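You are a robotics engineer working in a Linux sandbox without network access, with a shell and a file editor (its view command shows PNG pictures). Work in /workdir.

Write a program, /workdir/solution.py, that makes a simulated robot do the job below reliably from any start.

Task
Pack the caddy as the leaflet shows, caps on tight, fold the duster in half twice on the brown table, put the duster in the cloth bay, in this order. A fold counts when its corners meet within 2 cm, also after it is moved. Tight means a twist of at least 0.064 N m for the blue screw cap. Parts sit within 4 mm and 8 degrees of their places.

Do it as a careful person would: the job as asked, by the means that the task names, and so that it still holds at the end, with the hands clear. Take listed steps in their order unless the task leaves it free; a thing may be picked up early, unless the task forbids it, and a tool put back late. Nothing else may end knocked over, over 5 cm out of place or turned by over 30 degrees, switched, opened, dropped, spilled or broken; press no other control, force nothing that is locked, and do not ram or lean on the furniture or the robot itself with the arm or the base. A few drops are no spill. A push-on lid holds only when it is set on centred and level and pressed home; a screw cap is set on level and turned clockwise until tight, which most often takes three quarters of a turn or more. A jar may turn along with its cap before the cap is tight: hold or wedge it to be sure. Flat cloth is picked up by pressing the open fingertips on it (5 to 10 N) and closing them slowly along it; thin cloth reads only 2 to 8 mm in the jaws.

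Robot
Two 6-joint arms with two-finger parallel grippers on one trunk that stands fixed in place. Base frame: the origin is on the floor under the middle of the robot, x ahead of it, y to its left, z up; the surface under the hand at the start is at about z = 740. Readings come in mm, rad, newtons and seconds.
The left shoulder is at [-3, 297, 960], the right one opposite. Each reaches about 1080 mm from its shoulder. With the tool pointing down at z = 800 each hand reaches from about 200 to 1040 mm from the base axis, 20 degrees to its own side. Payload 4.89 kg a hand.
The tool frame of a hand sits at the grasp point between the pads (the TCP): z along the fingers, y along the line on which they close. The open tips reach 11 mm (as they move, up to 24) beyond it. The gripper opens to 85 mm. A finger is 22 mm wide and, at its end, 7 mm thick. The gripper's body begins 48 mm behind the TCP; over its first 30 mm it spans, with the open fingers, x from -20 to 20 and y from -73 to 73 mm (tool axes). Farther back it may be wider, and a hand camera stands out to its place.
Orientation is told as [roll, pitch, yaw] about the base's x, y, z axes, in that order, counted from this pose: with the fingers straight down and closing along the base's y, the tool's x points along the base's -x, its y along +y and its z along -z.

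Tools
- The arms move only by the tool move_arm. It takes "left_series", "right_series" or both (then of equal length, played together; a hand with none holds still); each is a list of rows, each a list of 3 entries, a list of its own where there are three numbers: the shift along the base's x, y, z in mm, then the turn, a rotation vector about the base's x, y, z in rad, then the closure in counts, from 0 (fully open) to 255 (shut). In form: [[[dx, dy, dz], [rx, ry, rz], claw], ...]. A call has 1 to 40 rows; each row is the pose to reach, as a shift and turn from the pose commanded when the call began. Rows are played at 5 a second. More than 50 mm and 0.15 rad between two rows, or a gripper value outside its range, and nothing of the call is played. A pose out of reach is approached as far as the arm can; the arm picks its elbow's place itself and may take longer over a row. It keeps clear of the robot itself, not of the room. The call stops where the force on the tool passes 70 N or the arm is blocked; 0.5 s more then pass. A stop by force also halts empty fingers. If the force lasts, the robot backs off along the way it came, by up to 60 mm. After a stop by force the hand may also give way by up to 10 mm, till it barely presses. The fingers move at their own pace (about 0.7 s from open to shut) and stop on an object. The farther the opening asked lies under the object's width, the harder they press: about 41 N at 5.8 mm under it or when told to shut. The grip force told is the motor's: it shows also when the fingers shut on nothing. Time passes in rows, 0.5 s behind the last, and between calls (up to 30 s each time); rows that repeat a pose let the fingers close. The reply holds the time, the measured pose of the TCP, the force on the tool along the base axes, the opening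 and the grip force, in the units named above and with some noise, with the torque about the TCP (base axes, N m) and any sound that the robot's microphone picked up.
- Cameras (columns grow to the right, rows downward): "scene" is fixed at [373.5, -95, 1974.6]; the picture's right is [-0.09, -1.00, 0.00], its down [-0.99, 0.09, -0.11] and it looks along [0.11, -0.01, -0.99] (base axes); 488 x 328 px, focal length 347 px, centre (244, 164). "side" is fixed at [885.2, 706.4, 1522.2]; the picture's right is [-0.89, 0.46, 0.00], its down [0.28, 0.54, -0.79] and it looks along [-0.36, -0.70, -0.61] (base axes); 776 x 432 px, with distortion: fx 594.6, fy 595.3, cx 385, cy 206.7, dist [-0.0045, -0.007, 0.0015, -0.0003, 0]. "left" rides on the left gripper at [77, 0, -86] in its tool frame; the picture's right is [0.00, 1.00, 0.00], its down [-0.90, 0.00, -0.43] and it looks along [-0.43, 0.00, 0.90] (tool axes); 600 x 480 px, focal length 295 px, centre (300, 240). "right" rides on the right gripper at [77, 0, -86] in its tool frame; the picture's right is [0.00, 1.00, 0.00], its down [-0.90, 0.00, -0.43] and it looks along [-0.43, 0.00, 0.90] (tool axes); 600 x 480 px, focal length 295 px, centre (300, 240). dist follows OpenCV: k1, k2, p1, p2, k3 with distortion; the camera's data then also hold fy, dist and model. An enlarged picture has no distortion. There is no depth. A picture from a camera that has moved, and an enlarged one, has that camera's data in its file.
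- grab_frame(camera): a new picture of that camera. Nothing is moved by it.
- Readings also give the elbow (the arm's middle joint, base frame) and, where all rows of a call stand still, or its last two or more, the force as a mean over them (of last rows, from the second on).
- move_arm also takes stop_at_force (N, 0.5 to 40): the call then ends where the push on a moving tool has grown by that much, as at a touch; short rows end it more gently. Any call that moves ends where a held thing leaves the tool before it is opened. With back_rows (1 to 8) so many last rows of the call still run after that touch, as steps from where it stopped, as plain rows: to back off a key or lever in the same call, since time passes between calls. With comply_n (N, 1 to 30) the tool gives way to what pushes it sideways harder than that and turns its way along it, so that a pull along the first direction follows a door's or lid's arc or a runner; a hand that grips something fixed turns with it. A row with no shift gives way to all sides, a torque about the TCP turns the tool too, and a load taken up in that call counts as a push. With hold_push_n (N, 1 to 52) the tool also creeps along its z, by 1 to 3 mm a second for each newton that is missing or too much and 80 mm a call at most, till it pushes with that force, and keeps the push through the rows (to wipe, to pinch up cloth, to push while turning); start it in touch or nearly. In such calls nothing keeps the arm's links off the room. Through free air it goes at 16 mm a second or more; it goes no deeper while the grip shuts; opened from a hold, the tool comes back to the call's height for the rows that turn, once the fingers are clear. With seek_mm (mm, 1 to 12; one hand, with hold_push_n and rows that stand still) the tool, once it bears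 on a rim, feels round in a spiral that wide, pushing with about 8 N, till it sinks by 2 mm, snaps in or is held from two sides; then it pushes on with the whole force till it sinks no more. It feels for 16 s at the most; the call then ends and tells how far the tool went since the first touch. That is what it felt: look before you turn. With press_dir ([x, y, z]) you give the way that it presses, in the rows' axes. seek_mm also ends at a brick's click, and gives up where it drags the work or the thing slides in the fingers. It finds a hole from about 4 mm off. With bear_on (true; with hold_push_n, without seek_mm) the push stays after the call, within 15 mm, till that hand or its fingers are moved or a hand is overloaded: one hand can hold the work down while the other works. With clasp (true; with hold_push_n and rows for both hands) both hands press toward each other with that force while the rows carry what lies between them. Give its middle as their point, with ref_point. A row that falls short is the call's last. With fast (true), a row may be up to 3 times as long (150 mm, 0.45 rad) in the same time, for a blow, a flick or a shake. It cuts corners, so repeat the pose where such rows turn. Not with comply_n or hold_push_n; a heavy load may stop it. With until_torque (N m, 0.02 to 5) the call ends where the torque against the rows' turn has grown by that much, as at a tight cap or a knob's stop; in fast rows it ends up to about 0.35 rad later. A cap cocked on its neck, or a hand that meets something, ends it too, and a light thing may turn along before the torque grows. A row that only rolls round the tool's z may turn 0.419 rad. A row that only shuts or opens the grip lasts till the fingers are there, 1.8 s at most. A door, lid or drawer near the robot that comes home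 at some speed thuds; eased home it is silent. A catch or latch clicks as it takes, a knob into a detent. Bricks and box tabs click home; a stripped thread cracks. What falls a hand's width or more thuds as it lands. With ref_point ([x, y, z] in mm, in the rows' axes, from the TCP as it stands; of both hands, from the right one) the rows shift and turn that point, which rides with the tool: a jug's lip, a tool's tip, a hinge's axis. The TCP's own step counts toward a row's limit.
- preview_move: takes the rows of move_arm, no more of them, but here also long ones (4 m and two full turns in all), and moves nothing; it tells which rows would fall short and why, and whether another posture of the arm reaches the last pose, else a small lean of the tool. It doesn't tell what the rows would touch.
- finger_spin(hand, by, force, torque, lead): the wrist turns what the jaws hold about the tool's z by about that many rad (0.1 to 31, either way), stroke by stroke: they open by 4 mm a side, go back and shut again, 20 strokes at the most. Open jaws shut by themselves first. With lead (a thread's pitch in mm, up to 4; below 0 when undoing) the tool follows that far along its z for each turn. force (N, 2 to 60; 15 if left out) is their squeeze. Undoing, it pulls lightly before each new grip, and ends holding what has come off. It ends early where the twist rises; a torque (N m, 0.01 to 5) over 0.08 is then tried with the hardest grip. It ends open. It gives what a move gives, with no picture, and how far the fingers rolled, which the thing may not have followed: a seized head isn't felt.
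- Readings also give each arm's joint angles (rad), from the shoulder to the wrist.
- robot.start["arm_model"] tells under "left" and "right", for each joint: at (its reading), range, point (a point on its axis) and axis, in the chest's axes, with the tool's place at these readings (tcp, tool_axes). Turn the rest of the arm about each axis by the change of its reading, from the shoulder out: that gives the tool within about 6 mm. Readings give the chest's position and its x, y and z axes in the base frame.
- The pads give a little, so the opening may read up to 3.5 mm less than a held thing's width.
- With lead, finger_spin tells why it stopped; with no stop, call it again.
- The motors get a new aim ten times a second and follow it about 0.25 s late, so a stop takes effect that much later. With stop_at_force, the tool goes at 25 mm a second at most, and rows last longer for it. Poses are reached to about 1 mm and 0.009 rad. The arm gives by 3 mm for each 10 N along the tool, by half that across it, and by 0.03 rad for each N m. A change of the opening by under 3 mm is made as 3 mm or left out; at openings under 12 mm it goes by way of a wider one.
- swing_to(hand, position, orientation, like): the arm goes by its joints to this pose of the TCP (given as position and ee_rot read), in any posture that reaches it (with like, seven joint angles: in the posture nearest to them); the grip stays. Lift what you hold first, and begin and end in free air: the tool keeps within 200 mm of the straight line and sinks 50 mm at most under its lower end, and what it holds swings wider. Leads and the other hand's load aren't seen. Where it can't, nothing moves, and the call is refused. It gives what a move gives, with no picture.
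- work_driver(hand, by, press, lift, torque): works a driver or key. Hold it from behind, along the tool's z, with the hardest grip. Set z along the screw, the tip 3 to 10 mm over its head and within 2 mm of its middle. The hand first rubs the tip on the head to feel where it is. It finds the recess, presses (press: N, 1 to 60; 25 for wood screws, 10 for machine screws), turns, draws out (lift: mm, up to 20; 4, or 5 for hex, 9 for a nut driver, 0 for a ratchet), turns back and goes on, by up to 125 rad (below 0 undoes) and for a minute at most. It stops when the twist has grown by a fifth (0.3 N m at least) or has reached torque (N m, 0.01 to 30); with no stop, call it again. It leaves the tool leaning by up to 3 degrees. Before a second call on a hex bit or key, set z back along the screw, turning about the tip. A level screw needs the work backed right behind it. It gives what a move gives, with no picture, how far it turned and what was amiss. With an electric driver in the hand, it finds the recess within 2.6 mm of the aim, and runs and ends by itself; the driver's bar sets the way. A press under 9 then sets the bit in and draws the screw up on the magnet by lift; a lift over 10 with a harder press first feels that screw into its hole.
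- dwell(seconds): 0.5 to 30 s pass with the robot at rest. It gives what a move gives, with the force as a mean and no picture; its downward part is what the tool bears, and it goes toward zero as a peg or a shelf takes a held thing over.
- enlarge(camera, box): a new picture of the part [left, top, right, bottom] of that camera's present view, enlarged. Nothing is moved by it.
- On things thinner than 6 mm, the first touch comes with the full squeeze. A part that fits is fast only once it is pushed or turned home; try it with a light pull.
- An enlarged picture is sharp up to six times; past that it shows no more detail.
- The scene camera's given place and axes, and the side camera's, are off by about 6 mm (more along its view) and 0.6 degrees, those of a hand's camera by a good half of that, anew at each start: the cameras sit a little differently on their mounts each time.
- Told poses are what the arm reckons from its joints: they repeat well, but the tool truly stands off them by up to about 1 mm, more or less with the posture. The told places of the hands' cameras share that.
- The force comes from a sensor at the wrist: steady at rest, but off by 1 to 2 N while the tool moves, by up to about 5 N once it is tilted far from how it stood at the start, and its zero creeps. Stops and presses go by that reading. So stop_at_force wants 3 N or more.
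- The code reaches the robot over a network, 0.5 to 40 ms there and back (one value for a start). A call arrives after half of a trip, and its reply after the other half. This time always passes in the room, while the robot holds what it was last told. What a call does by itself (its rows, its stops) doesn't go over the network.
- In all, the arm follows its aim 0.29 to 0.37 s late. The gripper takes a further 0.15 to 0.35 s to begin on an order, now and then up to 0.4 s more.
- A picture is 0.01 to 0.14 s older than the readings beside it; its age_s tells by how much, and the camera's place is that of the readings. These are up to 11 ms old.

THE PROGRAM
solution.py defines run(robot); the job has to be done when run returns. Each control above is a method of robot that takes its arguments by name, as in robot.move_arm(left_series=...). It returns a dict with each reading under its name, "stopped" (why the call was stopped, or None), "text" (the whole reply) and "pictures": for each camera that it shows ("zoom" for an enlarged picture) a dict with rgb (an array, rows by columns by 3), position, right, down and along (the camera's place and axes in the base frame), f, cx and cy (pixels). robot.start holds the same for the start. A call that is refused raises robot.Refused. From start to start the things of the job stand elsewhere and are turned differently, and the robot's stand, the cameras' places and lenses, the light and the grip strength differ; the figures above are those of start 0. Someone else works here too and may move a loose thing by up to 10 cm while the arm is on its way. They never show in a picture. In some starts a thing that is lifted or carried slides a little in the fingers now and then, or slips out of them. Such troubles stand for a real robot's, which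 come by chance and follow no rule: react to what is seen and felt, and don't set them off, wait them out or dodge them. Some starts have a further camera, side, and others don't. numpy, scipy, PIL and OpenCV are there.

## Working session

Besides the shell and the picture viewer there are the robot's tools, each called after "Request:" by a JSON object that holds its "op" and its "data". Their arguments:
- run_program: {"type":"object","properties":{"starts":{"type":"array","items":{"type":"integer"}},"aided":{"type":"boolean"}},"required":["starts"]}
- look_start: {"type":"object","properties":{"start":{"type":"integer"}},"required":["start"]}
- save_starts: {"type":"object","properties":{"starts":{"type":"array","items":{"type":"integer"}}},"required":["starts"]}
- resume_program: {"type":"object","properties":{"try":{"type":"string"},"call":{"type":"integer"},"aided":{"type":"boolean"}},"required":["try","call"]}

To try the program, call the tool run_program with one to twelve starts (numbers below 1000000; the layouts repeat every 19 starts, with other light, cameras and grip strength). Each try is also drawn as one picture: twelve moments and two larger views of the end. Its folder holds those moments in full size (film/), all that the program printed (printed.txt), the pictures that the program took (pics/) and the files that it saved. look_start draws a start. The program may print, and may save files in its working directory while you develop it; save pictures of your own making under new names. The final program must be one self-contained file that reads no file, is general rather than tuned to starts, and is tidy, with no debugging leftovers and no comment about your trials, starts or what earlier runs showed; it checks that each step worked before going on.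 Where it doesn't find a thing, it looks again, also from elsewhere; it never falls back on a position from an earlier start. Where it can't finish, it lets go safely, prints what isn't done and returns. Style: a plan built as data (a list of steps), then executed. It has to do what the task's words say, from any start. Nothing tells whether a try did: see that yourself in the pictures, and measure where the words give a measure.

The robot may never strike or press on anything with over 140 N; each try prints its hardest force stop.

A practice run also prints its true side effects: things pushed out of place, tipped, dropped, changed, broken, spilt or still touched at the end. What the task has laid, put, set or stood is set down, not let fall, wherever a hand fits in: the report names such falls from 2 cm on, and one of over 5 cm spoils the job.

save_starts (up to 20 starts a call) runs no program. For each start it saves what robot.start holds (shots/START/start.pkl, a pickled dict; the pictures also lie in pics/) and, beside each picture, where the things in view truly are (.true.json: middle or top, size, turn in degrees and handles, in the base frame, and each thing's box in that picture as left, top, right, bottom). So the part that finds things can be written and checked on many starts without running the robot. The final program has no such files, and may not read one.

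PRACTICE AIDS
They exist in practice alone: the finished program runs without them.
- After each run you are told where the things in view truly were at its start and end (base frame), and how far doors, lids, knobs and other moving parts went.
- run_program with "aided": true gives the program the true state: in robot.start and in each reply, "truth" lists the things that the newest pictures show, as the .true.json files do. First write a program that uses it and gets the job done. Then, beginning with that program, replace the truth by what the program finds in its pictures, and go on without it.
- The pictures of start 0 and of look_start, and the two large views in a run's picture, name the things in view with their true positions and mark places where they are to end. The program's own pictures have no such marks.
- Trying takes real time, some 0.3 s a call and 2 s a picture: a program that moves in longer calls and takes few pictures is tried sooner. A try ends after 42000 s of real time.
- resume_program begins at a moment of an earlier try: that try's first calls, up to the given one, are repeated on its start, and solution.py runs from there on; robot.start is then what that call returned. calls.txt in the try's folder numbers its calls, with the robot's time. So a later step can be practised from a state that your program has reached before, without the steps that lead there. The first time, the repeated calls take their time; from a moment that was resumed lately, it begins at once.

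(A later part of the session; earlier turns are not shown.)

```bash
cd /workdir && cat src/90_plan.py dev/full.py dev/hooks.py dev/tr.py dev/resume.py dev/lib.py; cat tools/f4.sh tools/lg.sh; cat dev/variant
```

```text
# ---------------------------------------------------------------------------------------- plan

CONTAINERS = {"swab tube": "far right", "polish jar": "middle right", "dust blower": "middle left",
              "spray can": "near right", "dropper bottle": "near left"}

#       what is to be done, the method that does it, its arguments
PLAN = [
    ("find the things", "survey", ()),
    ("make room for the hand", "make_room", (CONTAINERS,)),
    *((f"stand the {name} in its pocket", "seat", (name, seat)) for name, seat in CONTAINERS.items()),
    ("press the green cap on the swab tube", "push_cap", ("green cap", "swab tube", 66.0)),
    ("press the red cap on the spray can", "push_cap", ("red cap", "spray can", 83.0)),
    ("screw the blue cap on the dropper bottle", "screw_cap", ("blue cap", "dropper bottle", 75.0)),
    ("stand the black brush in the right socket", "seat", ("black brush", "right socket")),
    ("stand the blue brush in the left socket", "seat", ("blue brush", "left socket")),
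    ("find the duster and the table's end", "measure_table_end", ()),
    ("fold the duster in half", "first_fold", ()),
    ("turn the duster lengthwise", "turn_strip", ()),
    ("fold the duster in half again", "second_fold", ()),
    ("turn the duster's corners to the table's edge", "turn_square", ()),
    ("lay the duster in the cloth bay", "stow_duster", ()),
    ("see that the duster lies within the bay", "settle_duster", ()),
]
ATTEMPTS = 4


def attempt(worker, method, *arguments):
    """Run a step once. Gives what went wrong, or None."""
    try:
        getattr(worker, method)(*arguments)
    except (Failed, ValueError, worker.robot.Refused) as trouble:
        return trouble
    return None


def run(robot):
    worker = Folder(robot)
    for number, (what, method, arguments) in enumerate(PLAN):
        for _ in range(ATTEMPTS):
            trouble = attempt(worker, method, *arguments)
            if trouble is None:
                break
            print(f"Could not {what}: {trouble}.")
            attempt(worker, "recover")
        else:
            print("Not done: " + "; ".join(step[0] for step in PLAN[number:]) + ".")
            return
    print("The caddy is packed, and the duster lies folded in the cloth bay.")
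import json,glob,traceback
def corners(): return np.array(TRUE['duster']['own_corners'])
def layout():
    for s in range(19):
        for f in glob.glob(f'/workdir/shots/{s}/pics/*.true.json'):
            d=json.load(open(f))
            for t in (d if isinstance(d,list) else d.get('things',d)):
                if t['name']=='duster' and 'duster' in TRUE and np.abs(np.array(t['own_corners'])-corners()).max()<2.5: return s
def show(st,tag):
    if 'duster' not in TRUE: return log('##',tag)
    c=corners(); d=c[:,None]-c; D=TRUE['duster']
    log('##',tag,'3d %.0f'%np.linalg.norm(d,axis=-1).max(),'c1',st.table.into(c[1]).round().astype(int).tolist(),'rel',(c[[2,3,0]]-c[1]).round().astype(int).tolist(),'top',int(D['top_z']),'open',D['lies_open'],'w',st.right.opening)
wrap_after(Folder,'find_duster',lambda s,r,*a: show(s,'seen %dx%d'%(norm(r.ahead),norm(r.leftward))))
wrap_after(Folder,'hook_poses',lambda s,r,*a: log('hook',a[1],'z',r[0][:,2],'x',r[0][:,0],r[1],s.table.into(r[2][2])))
wrap_after(Folder,'hook',lambda s,r,*a: log('hooked',s.left.opening,s.right.opening))
wrap_after(Folder,'pinch',lambda s,r,*a: log('pinched',s.left.opening,s.right.opening))
wrap_after(Folder,'tow',lambda s,r,*a: pk('towed'))
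wrap_after(Folder,'measure_table_end',lambda s,r,*a: log('far_end',s.far_end,'front',s.front,'lane',s.lane))
wrap_after(Sheet,'misfit',lambda s,r,*a: log('misfit',float(r)))
ST=[None]
def pk(tag):
    st=ST[0]
    if 'duster' not in TRUE: return log('P',tag,'w',st.left.opening,st.right.opening)
    st.right.look(); c=st.table.into(corners()); f=lambda p:'(%d,%d,%d)'%tuple(np.round(p))
    log('P',tag,'c1',f(c[1]),'rel',*[f(c[i]-c[1]) for i in(2,3,0)],'3d %.0f'%np.linalg.norm(c[:,None]-c,axis=-1).max(),'R',f(st.table.into(fingertips(st.right))-c[1]),'w',st.left.opening,st.right.opening,'Fy %.1f'%st.right.force[1],'x',st.left.pose.R[0,0],st.right.pose.R[0,0])
_m=move_upper_fingers
def move_upper_fingers(hands,tips,tools,openings):
    if len(openings[0])==5: pk('down')
    return _m(hands,tips,tools,openings)
def quick(st):
    st.find_caddy(); st.calibrate_camera(); st.wall=-257; st.front=-315
    for n,p in st.parts.items():
        t=TRUE.get(TN[n])
        if t and p.stands: p.pose=Pose(np.r_[t['centre'][:2],740.])
def save2(st):
    save(st,'state_%03d'%NCALL[0]); pickle.dump(dict(duster_at=st.duster_at),open('duster_%03d.pkl'%NCALL[0],'wb'))
def variant(s):
    V=eval(open('/workdir/dev/variant').read()).get(s,{}); log('layout',s,V)
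    for k,v in V.items():
        if k in HOOK: HOOK[k]=v
        else: globals()[k]=v
def steps(st,plan):
    ST[0]=st
    for what,m,a in plan:
        for k in range(ATTEMPTS):
            try:
                log('=====',what); getattr(st,m)(*a); save2(st); break
            except (Failed,ValueError,st.robot.Refused) as e:
                log('FAILED',e,'' if isinstance(e,Failed) else traceback.format_exc()); print('FAILED',what,e)
                try: st.recover()
                except (Failed,ValueError,st.robot.Refused) as e: log('RECOVER FAILED',e)
        else:
            log('GAVE UP',what)
            if 'duster' in what or m=='survey': return
        if m=='survey': report(st)
    if 'duster' in TRUE: log('## end',st.bay.into(TRUE['duster']['centre']))
def run(robot):
    st=Folder(Spy(robot)); variant(layout())
    try: steps(st,PLAN)
    except Exception as e: log('CRASH',traceback.format_exc()); print('CRASH',repr(e)[:200])
    finally: done(st)

# ======================= development hooks (not part of the final program)
import pickle, time, functools, os
np.set_printoptions(precision=2,suppress=True,linewidth=170)
TN={'dropper bottle':'dropper bottle','spray can':'red spray can','dust blower':'dust blower','polish jar':'polish jar','swab tube':'swab tube','blue cap':'blue screw cap','red cap':'red snap cap','green cap':'green push cap','blue brush':'soft dusting brush','black brush':'stiff flux brush'}
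LOG=open('log.txt','w'); TRUE={}; NCALL=[0]; NOW=[0.0]; T0=time.time(); DUMP=[]
def log(*a):
    print('[%d %.0fs]'%(NCALL[0],NOW[0]),*[('%.2f'%x if isinstance(x,(float,np.floating)) else x) for x in a],file=LOG,flush=True)
class Spy:
    def __init__(s,r):
        pickle.dump(r.start,open('start.pkl','wb')); s.r=r; s.start=r.start; s.Refused=r.Refused; s.note(r.start)
    def note(s,r):
        for t in r.get('truth') or []: TRUE[t['name']]=t
        NOW[0]=r.get('time_s',NOW[0])
    def __getattr__(s,n):
        def call(**k):
            r=getattr(s.r,n)(**k); NCALL[0]+=1; s.note(r)
            opts={a:b for a,b in k.items() if 'series' not in a and a not in('camera','box')}
            extra=[l for l in r['text'].split('\n') if l and not l.startswith(('left_','right_','chest','time_s','right joints','left joints','taken','stopped','head pan')) and 'times; it has' not in l]
            if opts or r['stopped'] or extra:
                h='left' if 'left_series' in k and 'right_series' not in k else 'right'
                log('   ',n,opts,'->',(r['stopped'] or '').replace('the force on the tool changed by as much as was asked; the commanded pose now','TOUCH')[:110],extra or '',*([np.array(r[h+'_position']),'F',np.array(r[h+'_force']),'Tz',r[h+'_wrist_torque'][2],'w',r[h+'_opening']] if h+'_position' in r else []))
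            return r
        return call
def brief(x):
    if isinstance(x,Pose): return 'P(%s ax %s)'%(x.p,x.axis)
    if isinstance(x,(float,np.floating)): return '%.2f'%x
    if isinstance(x,(tuple,list)): return '('+', '.join(brief(y) for y in x[:6])+')'
    if isinstance(x,View): return 'view'
    if isinstance(x,(Hand,Station,Lathe,Caddy,Part)): return getattr(x,'name','.')
    return str(x)[:90]
def trace(cls,*names):
    for n in names:
        def wrap(f,n=n):
            @functools.wraps(f)
            def g(*a,**k):
                t=time.process_time()
                try: r=f(*a,**k)
                except Exception as e: log(n,[x for x in a if isinstance(x,str)],'RAISED',repr(e)); raise
                nm=[x for x in a if isinstance(x,str)]; tr=TRUE.get(TN.get(nm[0])) if nm else None
                log(n,*nm,'->',brief(r),('true %s t%s'%(tr['centre'],tr['tilt']) if tr else ''),'(%.1fs)'%(time.process_time()-t) if time.process_time()-t>1 else '')
                return r
            return g
        if cls is None: globals()[n]=wrap(globals()[n])
        else: setattr(cls,n,wrap(getattr(cls,n)))
def vdict(v):
    return dict(rgb=cv2.imencode('.png',v.rgb)[1],position=v.told.p,right=v.told.R[:,0],down=v.told.R[:,1],along=v.told.R[:,2],f=v.focal[0],cx=v.centre[0],cy=v.centre[1],cam=(v.camera.p,v.camera.R),hand=v.hand and (v.hand.p,v.hand.R),w=v.opening,call=getattr(v,'call',0),corners=TRUE.get('duster',{}).get('own_corners'))
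VIEWS={}
_vi=View.__init__
def _init(s,*a,**k):
    _vi(s,*a,**k); s.call=NCALL[0]; VIEWS[s.call]=vdict(s)
View.__init__=_init
_fit=fit
def fit(views,shape,pose,freedoms,others=(),pivot=None):
    r=_fit(views,shape,pose,freedoms,others,pivot)
    if len(views)==1 and views[0].focal[0]>296:
        v=views[0]; im=(255*(v.rgb/255.)**.75).astype(np.uint8)
        for u in v.project(visible_contour(v,shape,r[0],others)[0]): cv2.circle(im,(int(u[0]),int(u[1])),1,(0,255,255),-1)
        cv2.putText(im,'q%.2f'%r[1],(5,470),0,.6,(255,255,0),2); cv2.imwrite('fit_%03d_%s.jpg'%(v.call,'c' if shape is CADDY else '%d'%getattr(shape,'shape',shape).height),im[...,::-1])
    return r
def save(st,tag='state'):
    pickle.dump(dict(caddy=st.caddy and (st.caddy.p,st.caddy.R),table=st.table and (st.table.p,st.table.R),wall=st.wall,front=st.front,far_end=st.far_end,mount=st.right.mount,parts={n:(p.pose and (p.pose.p,p.pose.R),p.packed) for n,p in st.parts.items()}),open(tag+'.pkl','wb'))
def done(st):
    save(st); pickle.dump(VIEWS,open('views.pkl','wb')); log('END real %.0fs'%(time.time()-T0))
def report(st):
    log('caddy',st.caddy.p,'yaw',math.degrees(rotvec(st.caddy.R)[2]),'wall',st.wall,'mount',st.right.mount,'true bay',TRUE.get('cloth bay',{}).get('top'))
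    for n,p in st.parts.items():
        t=TRUE.get(TN[n]); c=None if p.pose is None else p.pose.out(EZ*p.shape.height/2)
        log('  ',n,c,'err',None if c is None or not t else c-t['centre'])
trace(Station,'find_again','find_caddy_again'); trace(Packer,'confirm','press_on','tighten','recover','move_to_stopover')
def wrap_after(cls,n,f):
    o=getattr(cls,n)
    def g(s,*a,**k):
        r=o(s,*a,**k); f(s,r,*a); return r
    setattr(cls,n,g)
def tru(s,n,po):
    t=TRUE.get(TN[n]); return '%s t%s'%(po.out(EZ*s.parts[n].shape.height/2)-t['centre'],t['tilt']) if t else None
wrap_after(Packer,'look_again_at_hold',lambda s,r,*a: log('   hold',s.held,brief(s.right.pose@s.hold),'err',tru(s,s.held,s.right.pose@s.hold)))
wrap_after(Station,'follow_caddy',lambda s,r,*a: log('   caddy',s.caddy.p))
wrap_after(Packer,'note_hold',lambda s,r,*a: log('   held',s.held,'w',s.right.opening,'tool',brief(s.right.pose),'hold',brief(s.hold),'err',tru(s,s.held,s.right.pose@s.hold)))
wrap_after(Packer,'lower_onto',lambda s,r,*a: log('   lowered: above',s.above(a[0])))
wrap_after(Station,'gone',lambda s,r,*a: r and log('   GONE',r))
wrap_after(Station,'caddy_in_place',lambda s,r,*a: r or log('   CADDY NOT IN PLACE'))
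wrap_after(Station,'refine',lambda s,r,*a: len(a[1])==1 and log('   refine',a[0],'score',r[1],'err',tru(s,a[0],r[0])))
def restore(robot,run,tag,cls=None):
    s=int(run.split('start')[1]); spy=Spy(robot); first=pickle.load(open(f'/workdir/shots/{s%19}/start.pkl','rb')) if s<19 else pickle.load(open(f'/workdir/runs/{run}/start.pkl','rb'))
    if 'right_position' not in robot.start: now=robot.dwell(seconds=0.5)
    else: now=robot.start
    spy.start={**first,**{k:v for k,v in now.items() if k!='pictures'}}
    st=(cls or Packer)(spy); d=pickle.load(open(f'/workdir/runs/{run}/{tag}.pkl','rb'))
    st.caddy=Pose(*d['caddy']); st.table=Pose(*d.get('table',d['caddy'])); st.wall=d['wall']; st.right.mount=d['mount']; st.front=d.get('front',-316); st.far_end=d.get('far_end',622)
    for n,(po,pk) in d['parts'].items(): st.parts[n].pose=po and Pose(*po); st.parts[n].packed=pk
    return st
import sys,pickle,time,glob; sys.path.insert(0,'/workdir/tools'); from truth import truth; from mont import mont
exec(''.join(open(f).read() for f in sorted(glob.glob('/workdir/src/[1-8]*.py'))))
np.set_printoptions(precision=2,suppress=True,linewidth=170)
TN={'dropper bottle':'dropper bottle','spray can':'red spray can','dust blower':'dust blower','polish jar':'polish jar','swab tube':'swab tube','blue cap':'blue screw cap','red cap':'red snap cap','green cap':'green push cap','blue brush':'soft dusting brush','black brush':'stiff flux brush'}
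class Obj: pass
def station(s):
    r=Obj(); r.start=pickle.load(open(f'/workdir/shots/{s%19}/start.pkl','rb')); return Station(r)
def mkview(d,mount=None):
    p=dict(d); p['rgb']=cv2.imdecode(d['rgb'],1)
    v=View(p,np.zeros(6) if mount is None else mount,d['hand'] and Pose(*d['hand']),d['w'])
    if mount is None: v.camera=Pose(*d['cam']); v.eye=v.camera.p
    v.call=d['call']; return v
def views(run,mount=None):
    return {k:mkview(d,mount) for k,d in pickle.load(open(f'/workdir/runs/{run}/views.pkl','rb')).items()}
def load(run,tag='state'):
    st=station(int(run.split('start')[1])); d=pickle.load(open(f'/workdir/runs/{run}/{tag}.pkl','rb'))
    st.caddy=Pose(*d['caddy']); st.table=Pose(*d.get('table',d['caddy'])); st.wall=d['wall']; st.right.mount=d['mount']
    for n,(po,pk) in d['parts'].items():
        if n in st.parts: st.parts[n].pose=po and Pose(*po); st.parts[n].packed=pk
    return st
def draw(v,items,scale=1.0):
    im=cv2.resize(v.rgb,None,fx=scale,fy=scale,interpolation=cv2.INTER_CUBIC); im=(255*(im/255.)**.75).astype(np.uint8)
    for sh,po in items:
        for u in v.project(visible_contour(v,sh,po,())[0])*scale: cv2.circle(im,(int(u[0]),int(u[1])),1,(0,255,255),-1)
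    return im
def load2(run,tag='state'):
    s=int(run.split('start')[1]); r=Obj(); r.start=pickle.load(open(f'/workdir/runs/{run}/start.pkl','rb')); st=Folder(r)
    d=pickle.load(open(f'/workdir/runs/{run}/{tag}.pkl','rb'))
    st.caddy=Pose(*d['caddy']); st.table=Pose(*d['table']); st.wall=d['wall']; st.front=d['front']; st.far_end=d['far_end']; st.right.mount=d['mount']
    for n,(po,pk) in d['parts'].items(): st.parts[n].pose=po and Pose(*po); st.parts[n].packed=pk
    return st
def state_at(run,n): return [f for f in sorted(glob.glob(f'/workdir/runs/{run}/state_*.pkl')) if int(f[-7:-4])<=n][-1].split('/')[-1][:-4]
#!/bin/bash
cd /workdir; for r in runs/$1_*; do echo "== $r $(grep -h '] layout' $r/log.txt | cut -d' ' -f4-) misfit $(grep -h 'misfit' $r/log.txt | awk '{print $4}' | sort -n | tail -1) $(grep -h 'pinched\|hooked' $r/log.txt | cut -d' ' -f3- | head -4| tr '\n' ' ')"; grep -h "CRASH\|out of reach" $r/log.txt | cut -c1-200; sed -n '/=== fold the duster in half$/,$p' $r/log.txt | grep -h '## \|\] P ' | sed 's/.*## //; s/.*\] P //; s/, /,/g; s/  */ /g; s/ open .*//; s/^seen //' | awk '{k=$0; sub(/^[0-9x]* /,"",k); if(k!=p)print; p=k}' | grep -v "3d 4[56]" | head -${2:-12}; done
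#!/bin/bash
# lg.sh run [from] [to]
sed 's/ ax \[0\. 0\. 1\.\]//g; s/, .press_dir.: \[0, 0, -1\]//; s/stopped in row [0-9]* (right hand): //; s/  */ /g' /workdir/runs/$1/log.txt | awk -v a=${2:-0} -v b=${3:-9999} '{n=substr($1,2)+0; if(n>=a&&n<=b)print}' | cut -c1-${W:-210}
{}
```

```bash
cd /workdir && cat src/30_vision.py; ls runs | tail -15
```

```text
# -------------------------------------------------------------------------------------- vision

#          name: (hue range in degrees, saturation range, brightness range)
COLOURS = {
    "red": ((-25, 13), (0.36, 1.0), (0.10, 1.0)),
    "orange": ((12, 33), (0.68, 1.0), (0.12, 1.0)),
    "amber": ((26, 68), (0.55, 1.0), (0.08, 1.0)),
    "yellow": ((36, 70), (0.36, 1.0), (0.15, 1.0)),
    "green": ((85, 152), (0.20, 1.0), (0.08, 1.0)),
    "teal": ((162, 200), (0.25, 1.0), (0.08, 1.0)),
    "blue": ((204, 275), (0.20, 1.0), (0.08, 1.0)),
    "brown": ((10, 38), (0.22, 0.66), (0.12, 1.0)),
    "pale": ((-60, 300), (0.0, 0.40), (0.22, 1.0)),
    "grey": ((-60, 300), (0.0, 0.26), (0.30, 1.0)),
    "slate": ((-60, 300), (0.0, 0.34), (0.0, 0.64)),
    "black": ((-60, 300), (0.0, 0.62), (0.0, 0.55)),
}
MOUNT_ARM = 300.0  # a mount's turn is kept as the shift that it makes at this distance


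class Camera:
    """A camera's place and lens; mount corrects its told place (shift and turn, own axes)."""

    def __init__(self, picture, told, mount, hand, opening):
        self.height, self.width = picture["rgb"].shape[:2]
        self.focal = np.array([picture["f"], picture.get("fy", picture["f"])], float)
        self.centre = np.array([picture["cx"], picture["cy"]], float)
        self.told, self.hand, self.opening = told, hand, opening
        self.remount(mount)

    def remount(self, mount):
        self.camera = self.told @ Pose(mount[:3], turn(mount[3:] / MOUNT_ARM))
        self.eye = self.camera.p

    def project(self, points):
        local = self.camera.into(points)
        return self.centre + self.focal * local[..., :2] / np.maximum(local[..., 2:], 1.0)

    def on_level(self, pixels, z):
        """Where the rays of pixels meet the level z."""
        flat = (np.asarray(pixels, float) - self.centre) / self.focal
        rays = np.concatenate([flat, np.ones(flat.shape[:-1] + (1,))], axis=-1) @ self.camera.R.T
        return self.eye + rays * (z - self.eye[2]) / np.minimum(rays[..., 2:], -1e-3)

    def sees(self, points, others=()):
        """Which points are in the picture and hidden neither by the gripper nor by other things."""
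        pixels = self.project(points)
        seen = ((pixels > 3) & (pixels < (self.width - 3, self.height - 3))).all(axis=-1)
        if self.hand is not None:
            eye, ends = self.hand.into(self.eye), self.hand.into(points)
            for low, high in gripper_boxes(self.opening):
                with np.errstate(divide="ignore", invalid="ignore"):
                    a, b = (low - eye) / (ends - eye), (high - eye) / (ends - eye)
                enter, leave = np.minimum(a, b).max(axis=-1), np.maximum(a, b).min(axis=-1)
                seen &= ~((enter < leave) & (enter < 1) & (leave > 0))
        for shape, pose in others:
            seen &= ~shape.hides(pose.into(points), pose.into(self.eye), 1.0)
        return seen


class View(Camera):
    """A picture with its camera."""

    def __init__(self, picture, mount=np.zeros(6), hand=None, opening=None):
        axes = Rotation.from_matrix(np.array([picture["right"], picture["down"], picture["along"]], float).T).as_matrix()
        super().__init__(picture, Pose(np.array(picture["position"], float), axes), mount, hand, opening)
        self.rgb = np.ascontiguousarray(picture["rgb"], np.uint8)
        self.tones = cv2.GaussianBlur(np.sqrt(self.rgb.astype(np.float32) + 10), (0, 0), 1.0)
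        self.hsv = cv2.cvtColor(cv2.GaussianBlur(self.rgb.astype(np.float32) / 255, (0, 0), 0.8), cv2.COLOR_RGB2HSV)
        self.masks = {}

    def mask(self, colour):
        if colour not in self.masks:
            values = ((self.hsv[..., 0] + 60) % 360 - 60, self.hsv[..., 1], self.hsv[..., 2])
            self.masks[colour] = np.all([(v >= a) & (v <= b) for v, (a, b) in zip(values, COLOURS[colour])], axis=0)
            if colour == "black":  # only what is narrow, and darker than what lies on both sides of it
                size = int(self.focal[0] * 32 / max(self.eye[2] - TABLE_Z - 20, 110)) | 1
                self.masks[colour] &= values[2] < 0.75 * cv2.morphologyEx(values[2], cv2.MORPH_CLOSE, np.ones((size, size)))
        return self.masks[colour]

    def pixels(self):
        return np.stack(np.meshgrid(np.arange(self.width), np.arange(self.height)), axis=-1) + 0.5

    def shows(self, colour, points):
        u, v = np.moveaxis(self.project(points), -1, 0)
        return self.mask(colour)[np.clip(v, 0, self.height - 1).astype(int), np.clip(u, 0, self.width - 1).astype(int)]


def finger_reach(opening):
    """How far the fingertips stand beyond the TCP."""
    return math.sqrt(57.15 ** 2 - (opening / 2 - 5.5) ** 2) - 32.8


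def gripper_boxes(opening):
    """Boxes in the tool frame that cover what the hand's camera sees of its own gripper."""
    h, t = opening / 2, finger_reach(opening)
    half = [((-12.5, h - 1, t - 42), (12.5, h + 14, t + 1.5)), ((-19, h - 3, -110), (19, h + 32, t - 37)),
            ((-21, 0, -110), (21, 75, -51))]
    mirrored = [((low[0], -high[1], low[2]), (high[0], -low[1], high[2])) for low, high in half]
    return [(np.array(low, float), np.array(high, float)) for low, high in half + mirrored]


class Edges:
    """The edge strength in a picture across a predicted contour, and how the contour moves with a pose."""
    STEP = 0.5

    def __init__(self, view, points, tangents, twists, pivot, reach_px):
        self.pixels = view.project(points)
        along = unit(view.project(points + 0.1 * tangents) - self.pixels)
        self.normals = np.c_[along[:, 1], -along[:, 0]]
        moved = points + 0.01 * (twists[:, None, :3] + np.cross(twists[:, None, 3:], points - pivot))
        self.gain = ((view.project(moved) - self.pixels) * self.normals).sum(axis=-1).T / 0.01
        offsets = np.arange(-math.ceil(reach_px) - 2, math.ceil(reach_px) + 2.01, self.STEP)
        tones = 0
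        for side in (-1.5, 0.0, 1.5):
            at = (self.pixels + side * along - 0.5)[:, None] + offsets[:, None] * self.normals[:, None]
            tones = tones + cv2.remap(view.tones, at.astype(np.float32), None, cv2.INTER_LINEAR,
                                      borderMode=cv2.BORDER_REPLICATE) / 3
        self.strength = np.linalg.norm(tones[:, 2:] - tones[:, :-2], axis=2)
        self.offsets = offsets[1:-1]

    def votes(self, moves):
        """For each trial move of the pose, how much of the contour then lies on edges."""
        index = np.rint((moves @ self.gain.T - self.offsets[0]) / self.STEP).astype(int)
        wide = cv2.dilate(np.minimum(self.strength, 0.7).astype(np.float32), np.ones((1, 5), np.uint8))
        return wide[np.arange(len(wide)), np.clip(index, 0, len(self.offsets) - 1)].sum(axis=1)

    def nearest(self, reach_px):
        """Offset in pixels of the likeliest edge at each point, and whether there is one."""
        s, rows = self.strength, np.arange(len(self.strength))
        peaks = np.where((s[:, 1:-1] >= s[:, :-2]) & (s[:, 1:-1] >= s[:, 2:]), s[:, 1:-1], 0)
        i = np.argmax(peaks * np.exp(-0.5 * (self.offsets[1:-1] / reach_px * 1.3) ** 2), axis=1) + 1
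        a, b, c = s[rows, i - 1], s[rows, i], s[rows, i + 1]
        fraction = np.clip(0.5 * (a - c) / np.minimum(a - 2 * b + c, -1e-6), -1, 1)
        return self.offsets[i] + self.STEP * fraction, peaks[rows, i - 1] > 0.14


def robust_step(gain, offsets, scale_px, prior_weight, prior_offset):
    """Least squares that gives little weight to stray edges."""
    step = np.zeros(gain.shape[1])
    for scale in (3 * scale_px, 2 * scale_px, scale_px, scale_px, scale_px):
        weight = 1 / (1 + ((offsets - gain @ step) / scale) ** 2) ** 2
        normal = (gain.T * weight) @ gain + np.diag(prior_weight)
        step = np.linalg.solve(normal, (gain.T * weight) @ offsets - prior_weight * prior_offset)
    return step


def slide(direction, span, doubt=None):
    """A freedom of a fit: shift along a direction, searched over +-span."""
    return np.r_[direction, 0, 0, 0], span, doubt or max(span, 3.0)


def tip(axis, span_deg, doubt_deg=None):
    """A freedom of a fit: turn about an axis through the pivot, searched over +-span_deg."""
    return np.r_[0, 0, 0, np.radians(axis)], span_deg, doubt_deg or max(span_deg, 2.0)


def visible_contour(view, shape, pose, others):
    points, tangents = shape.contour(pose.into(view.eye))
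    points, tangents = pose.out(points), tangents @ pose.R.T
    seen = view.sees(points, others)
    return points[seen], tangents[seen]


def fit(views, shape, pose, freedoms, others=(), pivot=None):
    """Fit a shape's contour to pictures. Gives the pose and the share of the contour that lies on edges."""
    twists, spans, doubts = (np.array(column, float) for column in zip(*freedoms))
    pivot_local = np.zeros(3) if pivot is None else pose.into(pivot)
    total, quality = np.zeros(len(twists)), 0.0
    for reach_px in (None, None, 4.0, 2.5, 2.0):
        centre, edges = pose.out(pivot_local), []
        for view in views:
            points, tangents = visible_contour(view, shape, pose, others)
            if len(points) >= 8:
                px_per_mm = view.focal[0] / max(view.camera.into(centre)[2], 30.0)
                reach = reach_px or min(4 + 1.2 * norm(spans) * px_per_mm, 160)
                edges.append(Edges(view, points, tangents, twists, centre, reach))
        if not edges:
            return pose, 0.0
        gain = np.vstack([e.gain for e in edges])
        if reach_px is None:
            halves = np.minimum(spans * np.abs(gain).mean(axis=0) / 1.2, 24 if (spans > 0).sum() < 3 else 9)
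            ticks = [np.linspace(-s, s, 2 * math.ceil(h) + 1) if h > 0 else [0.0] for s, h in zip(spans, halves)]
            moves = np.array(list(itertools.product(*ticks)))
            nearness = 1 - 0.03 * ((moves / np.maximum(spans, 1e-6)) ** 2).sum(axis=1)
            step = moves[np.argmax(sum(e.votes(moves) for e in edges) * nearness)]
            spans = spans * 0.3
        else:
            offsets, found = (np.concatenate(column) for column in zip(*(e.nearest(reach_px) for e in edges)))
            step = robust_step(gain[found], offsets[found], reach_px / 2, 4 / doubts ** 2, total)
            quality = float(np.mean(found & (np.abs(offsets - gain @ step) < 1.5)))
            total += step
        twist = step @ twists
        pose = pose.turned(turn(twist[3:]), centre).shifted(twist[:3])
    return pose, quality


def colour_match(views, shape, feet, R, others=None, spill=0.7):
    """How well a part with its foot at each of these places agrees with the colours, and how much of it shows.

    Without others, the test is the quick one: fewer points, and only the part's middle has to be in sight.
    """
    points, normals, areas, colours = (column[::3] if others is None else column for column in shape.skin)
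    points, normals = feet[:, None] + points @ R.T, normals @ R.T
    hit, seen, beyond, rim = np.zeros((4, *points.shape[:2]))
    whole = np.full(len(feet), 1e-6)
    for view in views:
        cosine = (unit(view.eye - points) * normals).sum(axis=-1)
        if others is None:
            in_sight = view.sees(points.mean(axis=1))[:, None]
        else:
            in_sight = view.sees(points.reshape(-1, 3), others).reshape(cosine.shape)
        facing, grazing = np.maximum(cosine, 0) * areas, (np.abs(cosine) < 0.4) * in_sight
        seen += facing * in_sight
        rim += grazing
        whole = np.maximum(whole, facing.sum(axis=1))
        for colour in set(colours):
            band = colours == colour
            hit[:, band] += (facing * in_sight)[:, band] * view.shows(colour, points[:, band])
            beyond[:, band] += grazing[:, band] * view.shows(colour, points[:, band] + 9 * normals[band])
    # Each colour has to show for itself, however small its band, and has to end at the part's outline.
    bands = [(hit[:, colours == c].sum(axis=1), seen[:, colours == c].sum(axis=1) + 1e-6) for c in set(colours)]
    score = np.exp(sum(np.log(0.04 + 0.96 * h / s) * np.sqrt(s) for h, s in bands) / sum(np.sqrt(s) for _, s in bands))
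    return score * (1 - spill * (beyond.sum(axis=1) / (rim.sum(axis=1) + 1)) ** 2), seen.sum(axis=1) / whole


def edge_matches(view, shape, pose):
    """Points of a fitted shape (own frame), the pixels of their edges, and the edges' normals."""
    points, tangents = visible_contour(view, shape, pose, ())
    edges = Edges(view, points, tangents, np.zeros((1, 6)), pose.p, 3)
    offsets, found = edges.nearest(2.5)
    pixels = edges.pixels + offsets[:, None] * edges.normals
    return pose.into(points)[found], pixels[found], edges.normals[found]


def calibrate(matches, caddy, deck_z=None):
    """Solve for the camera's mount and the caddy's pose from the caddy's edges as matched in several views."""
    def caddy_at(x):
        return Pose(caddy.p + x[6:9], turn(EZ * x[9] / MOUNT_ARM) @ caddy.R)

    def residuals(x):
        pose, result = caddy_at(x), [0.3 * x[:6]]
        for view, points, pixels, normals in matches:
            view.remount(x[:6])
            result.append(((view.project(pose.out(points)) - pixels) * normals).sum(axis=1))
        if deck_z is not None:
            result.append(np.full(200, 3 * (pose.p[2] + CADDY.DECK_Z - deck_z)))
        return np.concatenate(result)

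    x = least_squares(residuals, np.zeros(10)).x
    solution = least_squares(residuals, x, loss="soft_l1", f_scale=0.5)
    return solution.x[:6], caddy_at(solution.x), float(np.median(np.abs(solution.fun)))
047_start6
047_start7
048_start2
049_start20
049_start21
049_start22
049_start23
049_start24
049_start26
049_start27
049_start29
049_start31
049_start35
049_start36
049_start38
```

```bash
cd /workdir && W=200 tools/lg.sh 049_start31 100 260 | head -150
```

```text
[101 231s] held green cap w 33.60 tool P([ 497. -469. 765.4] ax [ 0.09 -0.15 -0.98]) hold P([ 2.07 0. 27.11] ax [-0.17 0. -0.98]) err [-0.67 0.71 -1.66] t0
[103 238s] held green cap w 33.60 tool P([ 824.8 -646.7 862.6] ax [ 0.09 -0.15 -0.98]) hold P([ 1.94 0.07 26.6 ] ax [-0.17 0. -0.99]) err [ 0.2 1.03 -1.93] t0
[103 238s] hold green cap P([ 826.21 -648.99 836.07] ax [-0. 0. 1.]) err [ 0.2 1.03 -1.93] t0
[103 238s] caddy [ 758.25 -508.76 738.34]
[105 242s] move_arm {'stop_at_force': 4} -> TOUCH lies on the row's line, as far along as the tool got [ 825.8 -646.6 838. ] F [0.5 0.7 0.5] Tz -0.01 w 33.60
[105 242s] lowered: above 1.13
[106 244s] move_arm {'hold_push_n': 10} -> [ 826. -646.9 837.3] F [-0.5 0.8 9.1] Tz -0.01 w 33.60
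[107 246s] move_arm {'hold_push_n': 21} -> [ 826.3 -646.9 830.6] F [-2.2 1.6 15.4] Tz -0.01 w 33.10
[108 248s] move_arm {'hold_push_n': 1} -> [ 825.4 -646.7 830.2] F [-0.8 0.5 1.5] Tz 0.01 w 33.10
[113 257s] move_arm {'stop_at_force': 3.5} -> TOUCH lies on the row's line, as far along as the tool got [ 830.1 -654.7 853.1] F [-0.4 -0.1 1.1] Tz 0.03 w 0.00
[114 259s] move_arm {'hold_push_n': 25} -> ['heard: snap'] [ 831.2 -654.9 851.2] F [-2. 0.1 22.5] Tz 0.03 w 0.00
[115 261s] move_arm {'hold_push_n': 1} -> [ 830.3 -654.9 851.9] F [-0.5 0.7 2. ] Tz 0.00 w 0.00
[115 261s] press_on -> True 
[117 262s] confirm green cap -> True true [827.0, -650.0, 820.0] t0 
[117 262s] ===== press the red cap on the spray can
[120 269s] refine red cap score 0.84 err [-0.25 0.86 -1.16] t0
[122 273s] move_arm {'stop_at_force': 5} -> [ 490.3 -722.7 768.1] F [-0.9 0.8 -0.4] Tz 0.04 w 64.10
[124 276s] held red cap w 42.70 tool P([ 489. -721.8 768.4] ax [ 0.17 -0.3 -0.94]) hold P([ 5.51 0. 29.99] ax [-0.34 -0. -0.94]) err [-0.48 0.72 -2.16] t0
[125 280s] move_arm {} -> the held thing left the tool; the commanded pose is now the measured one ['heard: thud'] [ 671. -651. 894.2] F [-0.4 0.2 -0.7] Tz 0.01 w 36.00
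[125 280s] FAILED the red cap slipped out of the jaws 
[129 288s] recover -> None 
[129 288s] ===== press the red cap on the spray can
[133 294s] find_again red cap -> None true [594.0, -700.0, 762.0] t90 
[133 294s] move_to_stopover ['red cap'] RAISED Failed('the hand cannot get at the red cap')
[133 294s] FAILED the hand cannot get at the red cap 
[139 306s] recover -> None 
[139 306s] ===== press the red cap on the spray can
[139 306s] move_to_stopover ['red cap'] RAISED Failed('the hand cannot get at the red cap')
[139 306s] FAILED the hand cannot get at the red cap 
[145 316s] recover -> None 
[145 316s] ===== press the red cap on the spray can
[145 316s] move_to_stopover ['red cap'] RAISED Failed('the hand cannot get at the red cap')
[145 316s] FAILED the hand cannot get at the red cap 
[151 325s] recover -> None 
[151 325s] GAVE UP press the red cap on the spray can
[151 325s] ===== screw the blue cap on the dropper bottle
[154 331s] refine blue cap score 0.80 err [-0.63 0.9 -1.16] t0
[156 334s] move_arm {'stop_at_force': 5} -> [ 518.5 -304.1 764.9] F [ 0.1 -0.2 0. ] Tz 0.01 w 45.10
[158 337s] held blue cap w 24.70 tool P([ 518.5 -304.1 765. ] ax [ 0. -0. -1.]) hold P([ 0.17 0. 26.66] ax [-0. -0. -1.]) err [-0.6 -0.04 -2.16] t0
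[160 342s] held blue cap w 24.50 tool P([ 690.1 -576.4 874.6] ax [-0. -0. -1.]) hold P([ 0.16 -0.22 26.43] ax [-0. -0. -1.]) err [-0.17 0.47 -2.33] t0
[160 342s] hold blue cap P([ 689.8 -576.54 848.17]) err [-0.17 0.47 -2.33] t0
[160 342s] caddy [ 757.97 -508.84 738.34]
[162 348s] move_arm {'stop_at_force': 4} -> TOUCH lies on the row's line, as far along as the tool got [ 689.4 -577. 849.8] F [-0.1 -0.3 1. ] Tz 0.00 w 23.50
[162 348s] lowered: above 4.03
[163 352s] move_arm {'hold_push_n': 18, 'until_torque': 0.096} -> [ 689.1 -577.6 847.9] F [ 0.3 0.4 15.6] Tz 0.03 w 23.50
[164 354s] move_arm {'hold_push_n': 1} -> [ 688.4 -577.8 848. ] F [2.3 0.6 2.1] Tz 0.01 w 23.50
[170 375s] move_arm {'hold_push_n': 18, 'until_torque': 0.096} -> [ 690.4 -578.4 839.8] F [-0.1 0.7 15.6] Tz 0.02 w 23.50
[171 377s] move_arm {'hold_push_n': 18, 'until_torque': 0.096} -> the torque grew by the amount asked; the commanded pose is now the measured one [ 689.5 -577.9 839.8] F [0.5 1.3 0.8] Tz -0.01 w 23.50
[177 391s] move_arm {'hold_push_n': 15} -> [ 689.9 -577.9 845.3] F [1.2 0. 9.4] Tz 0.01 w 23.50
[178 393s] move_arm {'hold_push_n': 15} -> [ 689.8 -577.9 845.1] F [ 0.3 -0.6 12.8] Tz 0.01 w 23.50
[179 394s] move_arm {'hold_push_n': 19} -> [ 689.7 -577.6 840.6] F [ 0. 0.4 15.9] Tz 0.02 w 23.50
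[180 396s] move_arm {'hold_push_n': 19} -> [ 689.6 -577.7 839.6] F [-0.6 0.1 18.1] Tz 0.08 w 23.50
[180 396s] tighten -> False 
[181 397s] move_arm {'hold_push_n': 18, 'until_torque': 0.096} -> the torque grew by the amount asked; the commanded pose is now the measured one [ 689.9 -578. 839.7] F [-0.3 0. -0.3] Tz -0.01 w 23.50
[186 406s] move_arm {'hold_push_n': 15} -> [ 689.9 -577.3 847.2] F [ 0.2 1.8 12.1] Tz 0.00 w 24.70
[187 407s] move_arm {'hold_push_n': 15} -> [ 689.9 -577.7 845.3] F [-0.6 2.3 12.6] Tz 0.02 w 24.70
[188 409s] move_arm {'hold_push_n': 19} -> [ 689.6 -577.3 839.5] F [ 1.1 -0.1 10.6] Tz 0.02 w 23.50
[189 411s] move_arm {'hold_push_n': 19} -> [ 690.2 -577.8 839.2] F [-2. 1.8 18.5] Tz 0.02 w 23.50
[189 411s] tighten -> False 
[190 412s] move_arm {'hold_push_n': 18, 'until_torque': 0.096} -> the torque grew by the amount asked; the commanded pose is now the measured one [ 689.5 -577.1 839.5] F [-0.3 1.7 2.7] Tz -0.04 w 23.5
[195 420s] move_arm {'hold_push_n': 15} -> [ 689.7 -576.5 847. ] F [-1.6 2.2 11.6] Tz 0.01 w 24.70
[196 421s] move_arm {'hold_push_n': 15} -> [ 689.8 -577. 843.7] F [-0.5 2.5 12.4] Tz 0.01 w 23.50
[197 423s] move_arm {'hold_push_n': 19} -> [ 689.8 -577.1 842. ] F [-1.3 2.4 16.9] Tz -0.02 w 23.50
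[198 424s] move_arm {'hold_push_n': 19} -> [ 689.9 -577.2 840.9] F [-0.9 0.2 17.5] Tz 0.04 w 23.50
[198 424s] tighten -> False 
[199 428s] move_arm {'hold_push_n': 18, 'until_torque': 0.096} -> the torque grew by the amount asked; the commanded pose is now the measured on [ 689.5 -578.5 839.8] F [-0.5 0.6 0. ] Tz -0.01 w 23.50
[204 438s] move_arm {'hold_push_n': 15} -> [ 689.1 -576.2 847.3] F [ 0.5 2.2 10.9] Tz 0.01 w 23.50
[205 439s] move_arm {'hold_push_n': 15} -> [ 689.7 -576.3 846.7] F [ 0.9 3.6 13.3] Tz 0.01 w 23.50
[206 441s] move_arm {'hold_push_n': 19} -> [ 689.6 -576.6 843.9] F [ 2.3 2.8 15.1] Tz 0.02 w 23.50
[207 443s] move_arm {'hold_push_n': 19} -> [ 689.8 -576.8 840. ] F [ 1.6 1.4 15.6] Tz 0.02 w 23.50
[207 443s] tighten -> False 
[208 445s] move_arm {'hold_push_n': 18, 'until_torque': 0.096} -> the torque grew by the amount asked; the commanded pose is now the measured one [ 689.6 -577.2 839.8] F [-1.2 1.5 1.3] Tz 0.01 w 23.50
[213 454s] move_arm {'hold_push_n': 15} -> [ 689.5 -577.1 847.3] F [ 1.3 -0.4 11.3] Tz 0.01 w 23.50
[214 455s] move_arm {'hold_push_n': 15} -> [ 689.4 -576.9 845.8] F [ 0.4 0.3 14.5] Tz 0.02 w 24.00
[215 457s] move_arm {'hold_push_n': 19} -> [ 689.6 -577.2 842.4] F [-0.3 1.7 14.3] Tz -0.03 w 24.00
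[216 459s] move_arm {'hold_push_n': 19} -> [ 689.9 -577.2 840. ] F [-0.9 0.7 17. ] Tz 0.04 w 23.50
[216 459s] tighten -> False 
[217 460s] move_arm {'hold_push_n': 18, 'until_torque': 0.096} -> the torque grew by the amount asked; the commanded pose is now the measured one [ 690.4 -577.6 839.8] F [-0.4 1.4 1.3] Tz 0.00 w 23.50
[222 469s] move_arm {'hold_push_n': 15} -> [ 689.8 -577. 848.7] F [-1.9 2.7 13.6] Tz -0.01 w 24.00
[223 471s] move_arm {'hold_push_n': 15} -> [ 690. -576.9 847.9] F [-1.5 2.9 13.3] Tz 0.01 w 24.00
[224 472s] move_arm {'hold_push_n': 19} -> [ 690.2 -577.5 843.1] F [-0.2 2. 14.7] Tz -0.01 w 24.00
[225 474s] move_arm {'hold_push_n': 19} -> [ 690.1 -577.6 840.3] F [ 0.5 2.8 17.8] Tz -0.02 w 23.50
[225 474s] tighten -> False 
[226 476s] move_arm {'hold_push_n': 1} -> [ 689.1 -577.5 840.2] F [ 1.5 -0.1 2.6] Tz 0.01 w 23.50
[231 485s] move_arm {'stop_at_force': 3.5} -> TOUCH lies on the row's line, as far along as the tool got [ 688.3 -576.8 865.3] F [0. 0.3 0.2] Tz 0.02 w 0.00
[232 487s] FAILED the blue cap is not home and tight 
[238 500s] recover -> None 
[238 500s] ===== screw the blue cap on the dropper bottle
[241 504s] refine blue cap score 0.89 err [-0.18 0.38 -2.16] t0
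[243 508s] move_arm {'stop_at_force': 5} -> [ 690.7 -578.7 846.3] F [-0.7 0.4 0.2] Tz 0.01 w 44.40
[245 511s] held blue cap w 24.70 tool P([ 690.6 -578.3 846.1] ax [-0.01 -0. -1. ]) hold P([-0.46 0. 26.76] ax [ 0. -0. -1.]) err [-0.15 1.43 -2.16] t1
[247 513s] held blue cap w 24.70 tool P([ 690.2 -576.7 874.9] ax [-0. 0.01 -1. ]) hold P([-0.45 -0.49 25.64] ax [ 0. 0. -1.]) err [-0.69 0.76 -1.24] t1
[247 513s] hold blue cap P([ 690.34 -577.2 849.26] ax [-0. -0. 1.]) err [-0.69 0.76 -1.24] t1
[247 513s] caddy [ 758.04 -509.63 738.34]
[249 516s] move_arm {'stop_at_force': 4} -> TOUCH lies on the row's line, as far along as the tool got [ 689.4 -574.8 863.6] F [-0.6 0.2 0.8] Tz 0.01 w 24.70
[249 516s] lowered: above 18.62
[250 520s] move_arm {'hold_push_n': 18, 'until_torque': 0.096} -> the torque grew by the amount asked; the commanded pose is now the measured on [ 691.5 -576.7 857.4] F [-0.3 0. 2.7] Tz 0.01 w 24.00
[256 536s] move_arm {'hold_push_n': 15} -> [ 690.3 -576.4 849.6] F [-0.8 1.8 14.3] Tz 0.02 w 24.00
[257 538s] move_arm {'hold_push_n': 15} -> [ 690.1 -576.2 849.4] F [-0.2 0.7 16.4] Tz 0.02 w 24.00
[258 539s] move_arm {'hold_push_n': 19} -> [ 689.9 -576.2 845.1] F [ 0. 0.3 12.2] Tz 0.01 w 23.50
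[259 541s] move_arm {'hold_push_n': 19} -> [ 690.3 -576.6 839.8] F [-1. -0.3 12.8] Tz 0.02 w 23.50
[259 541s] tighten -> False 
[260 543s] move_arm {'hold_push_n': 18, 'until_torque': 0.096} -> the torque grew by the amount asked; the commanded pose is now the measured one [ 689.9 -576.4 839.9] F [-0.2 1.9 2. ] Tz -0.01 w 23.5
```

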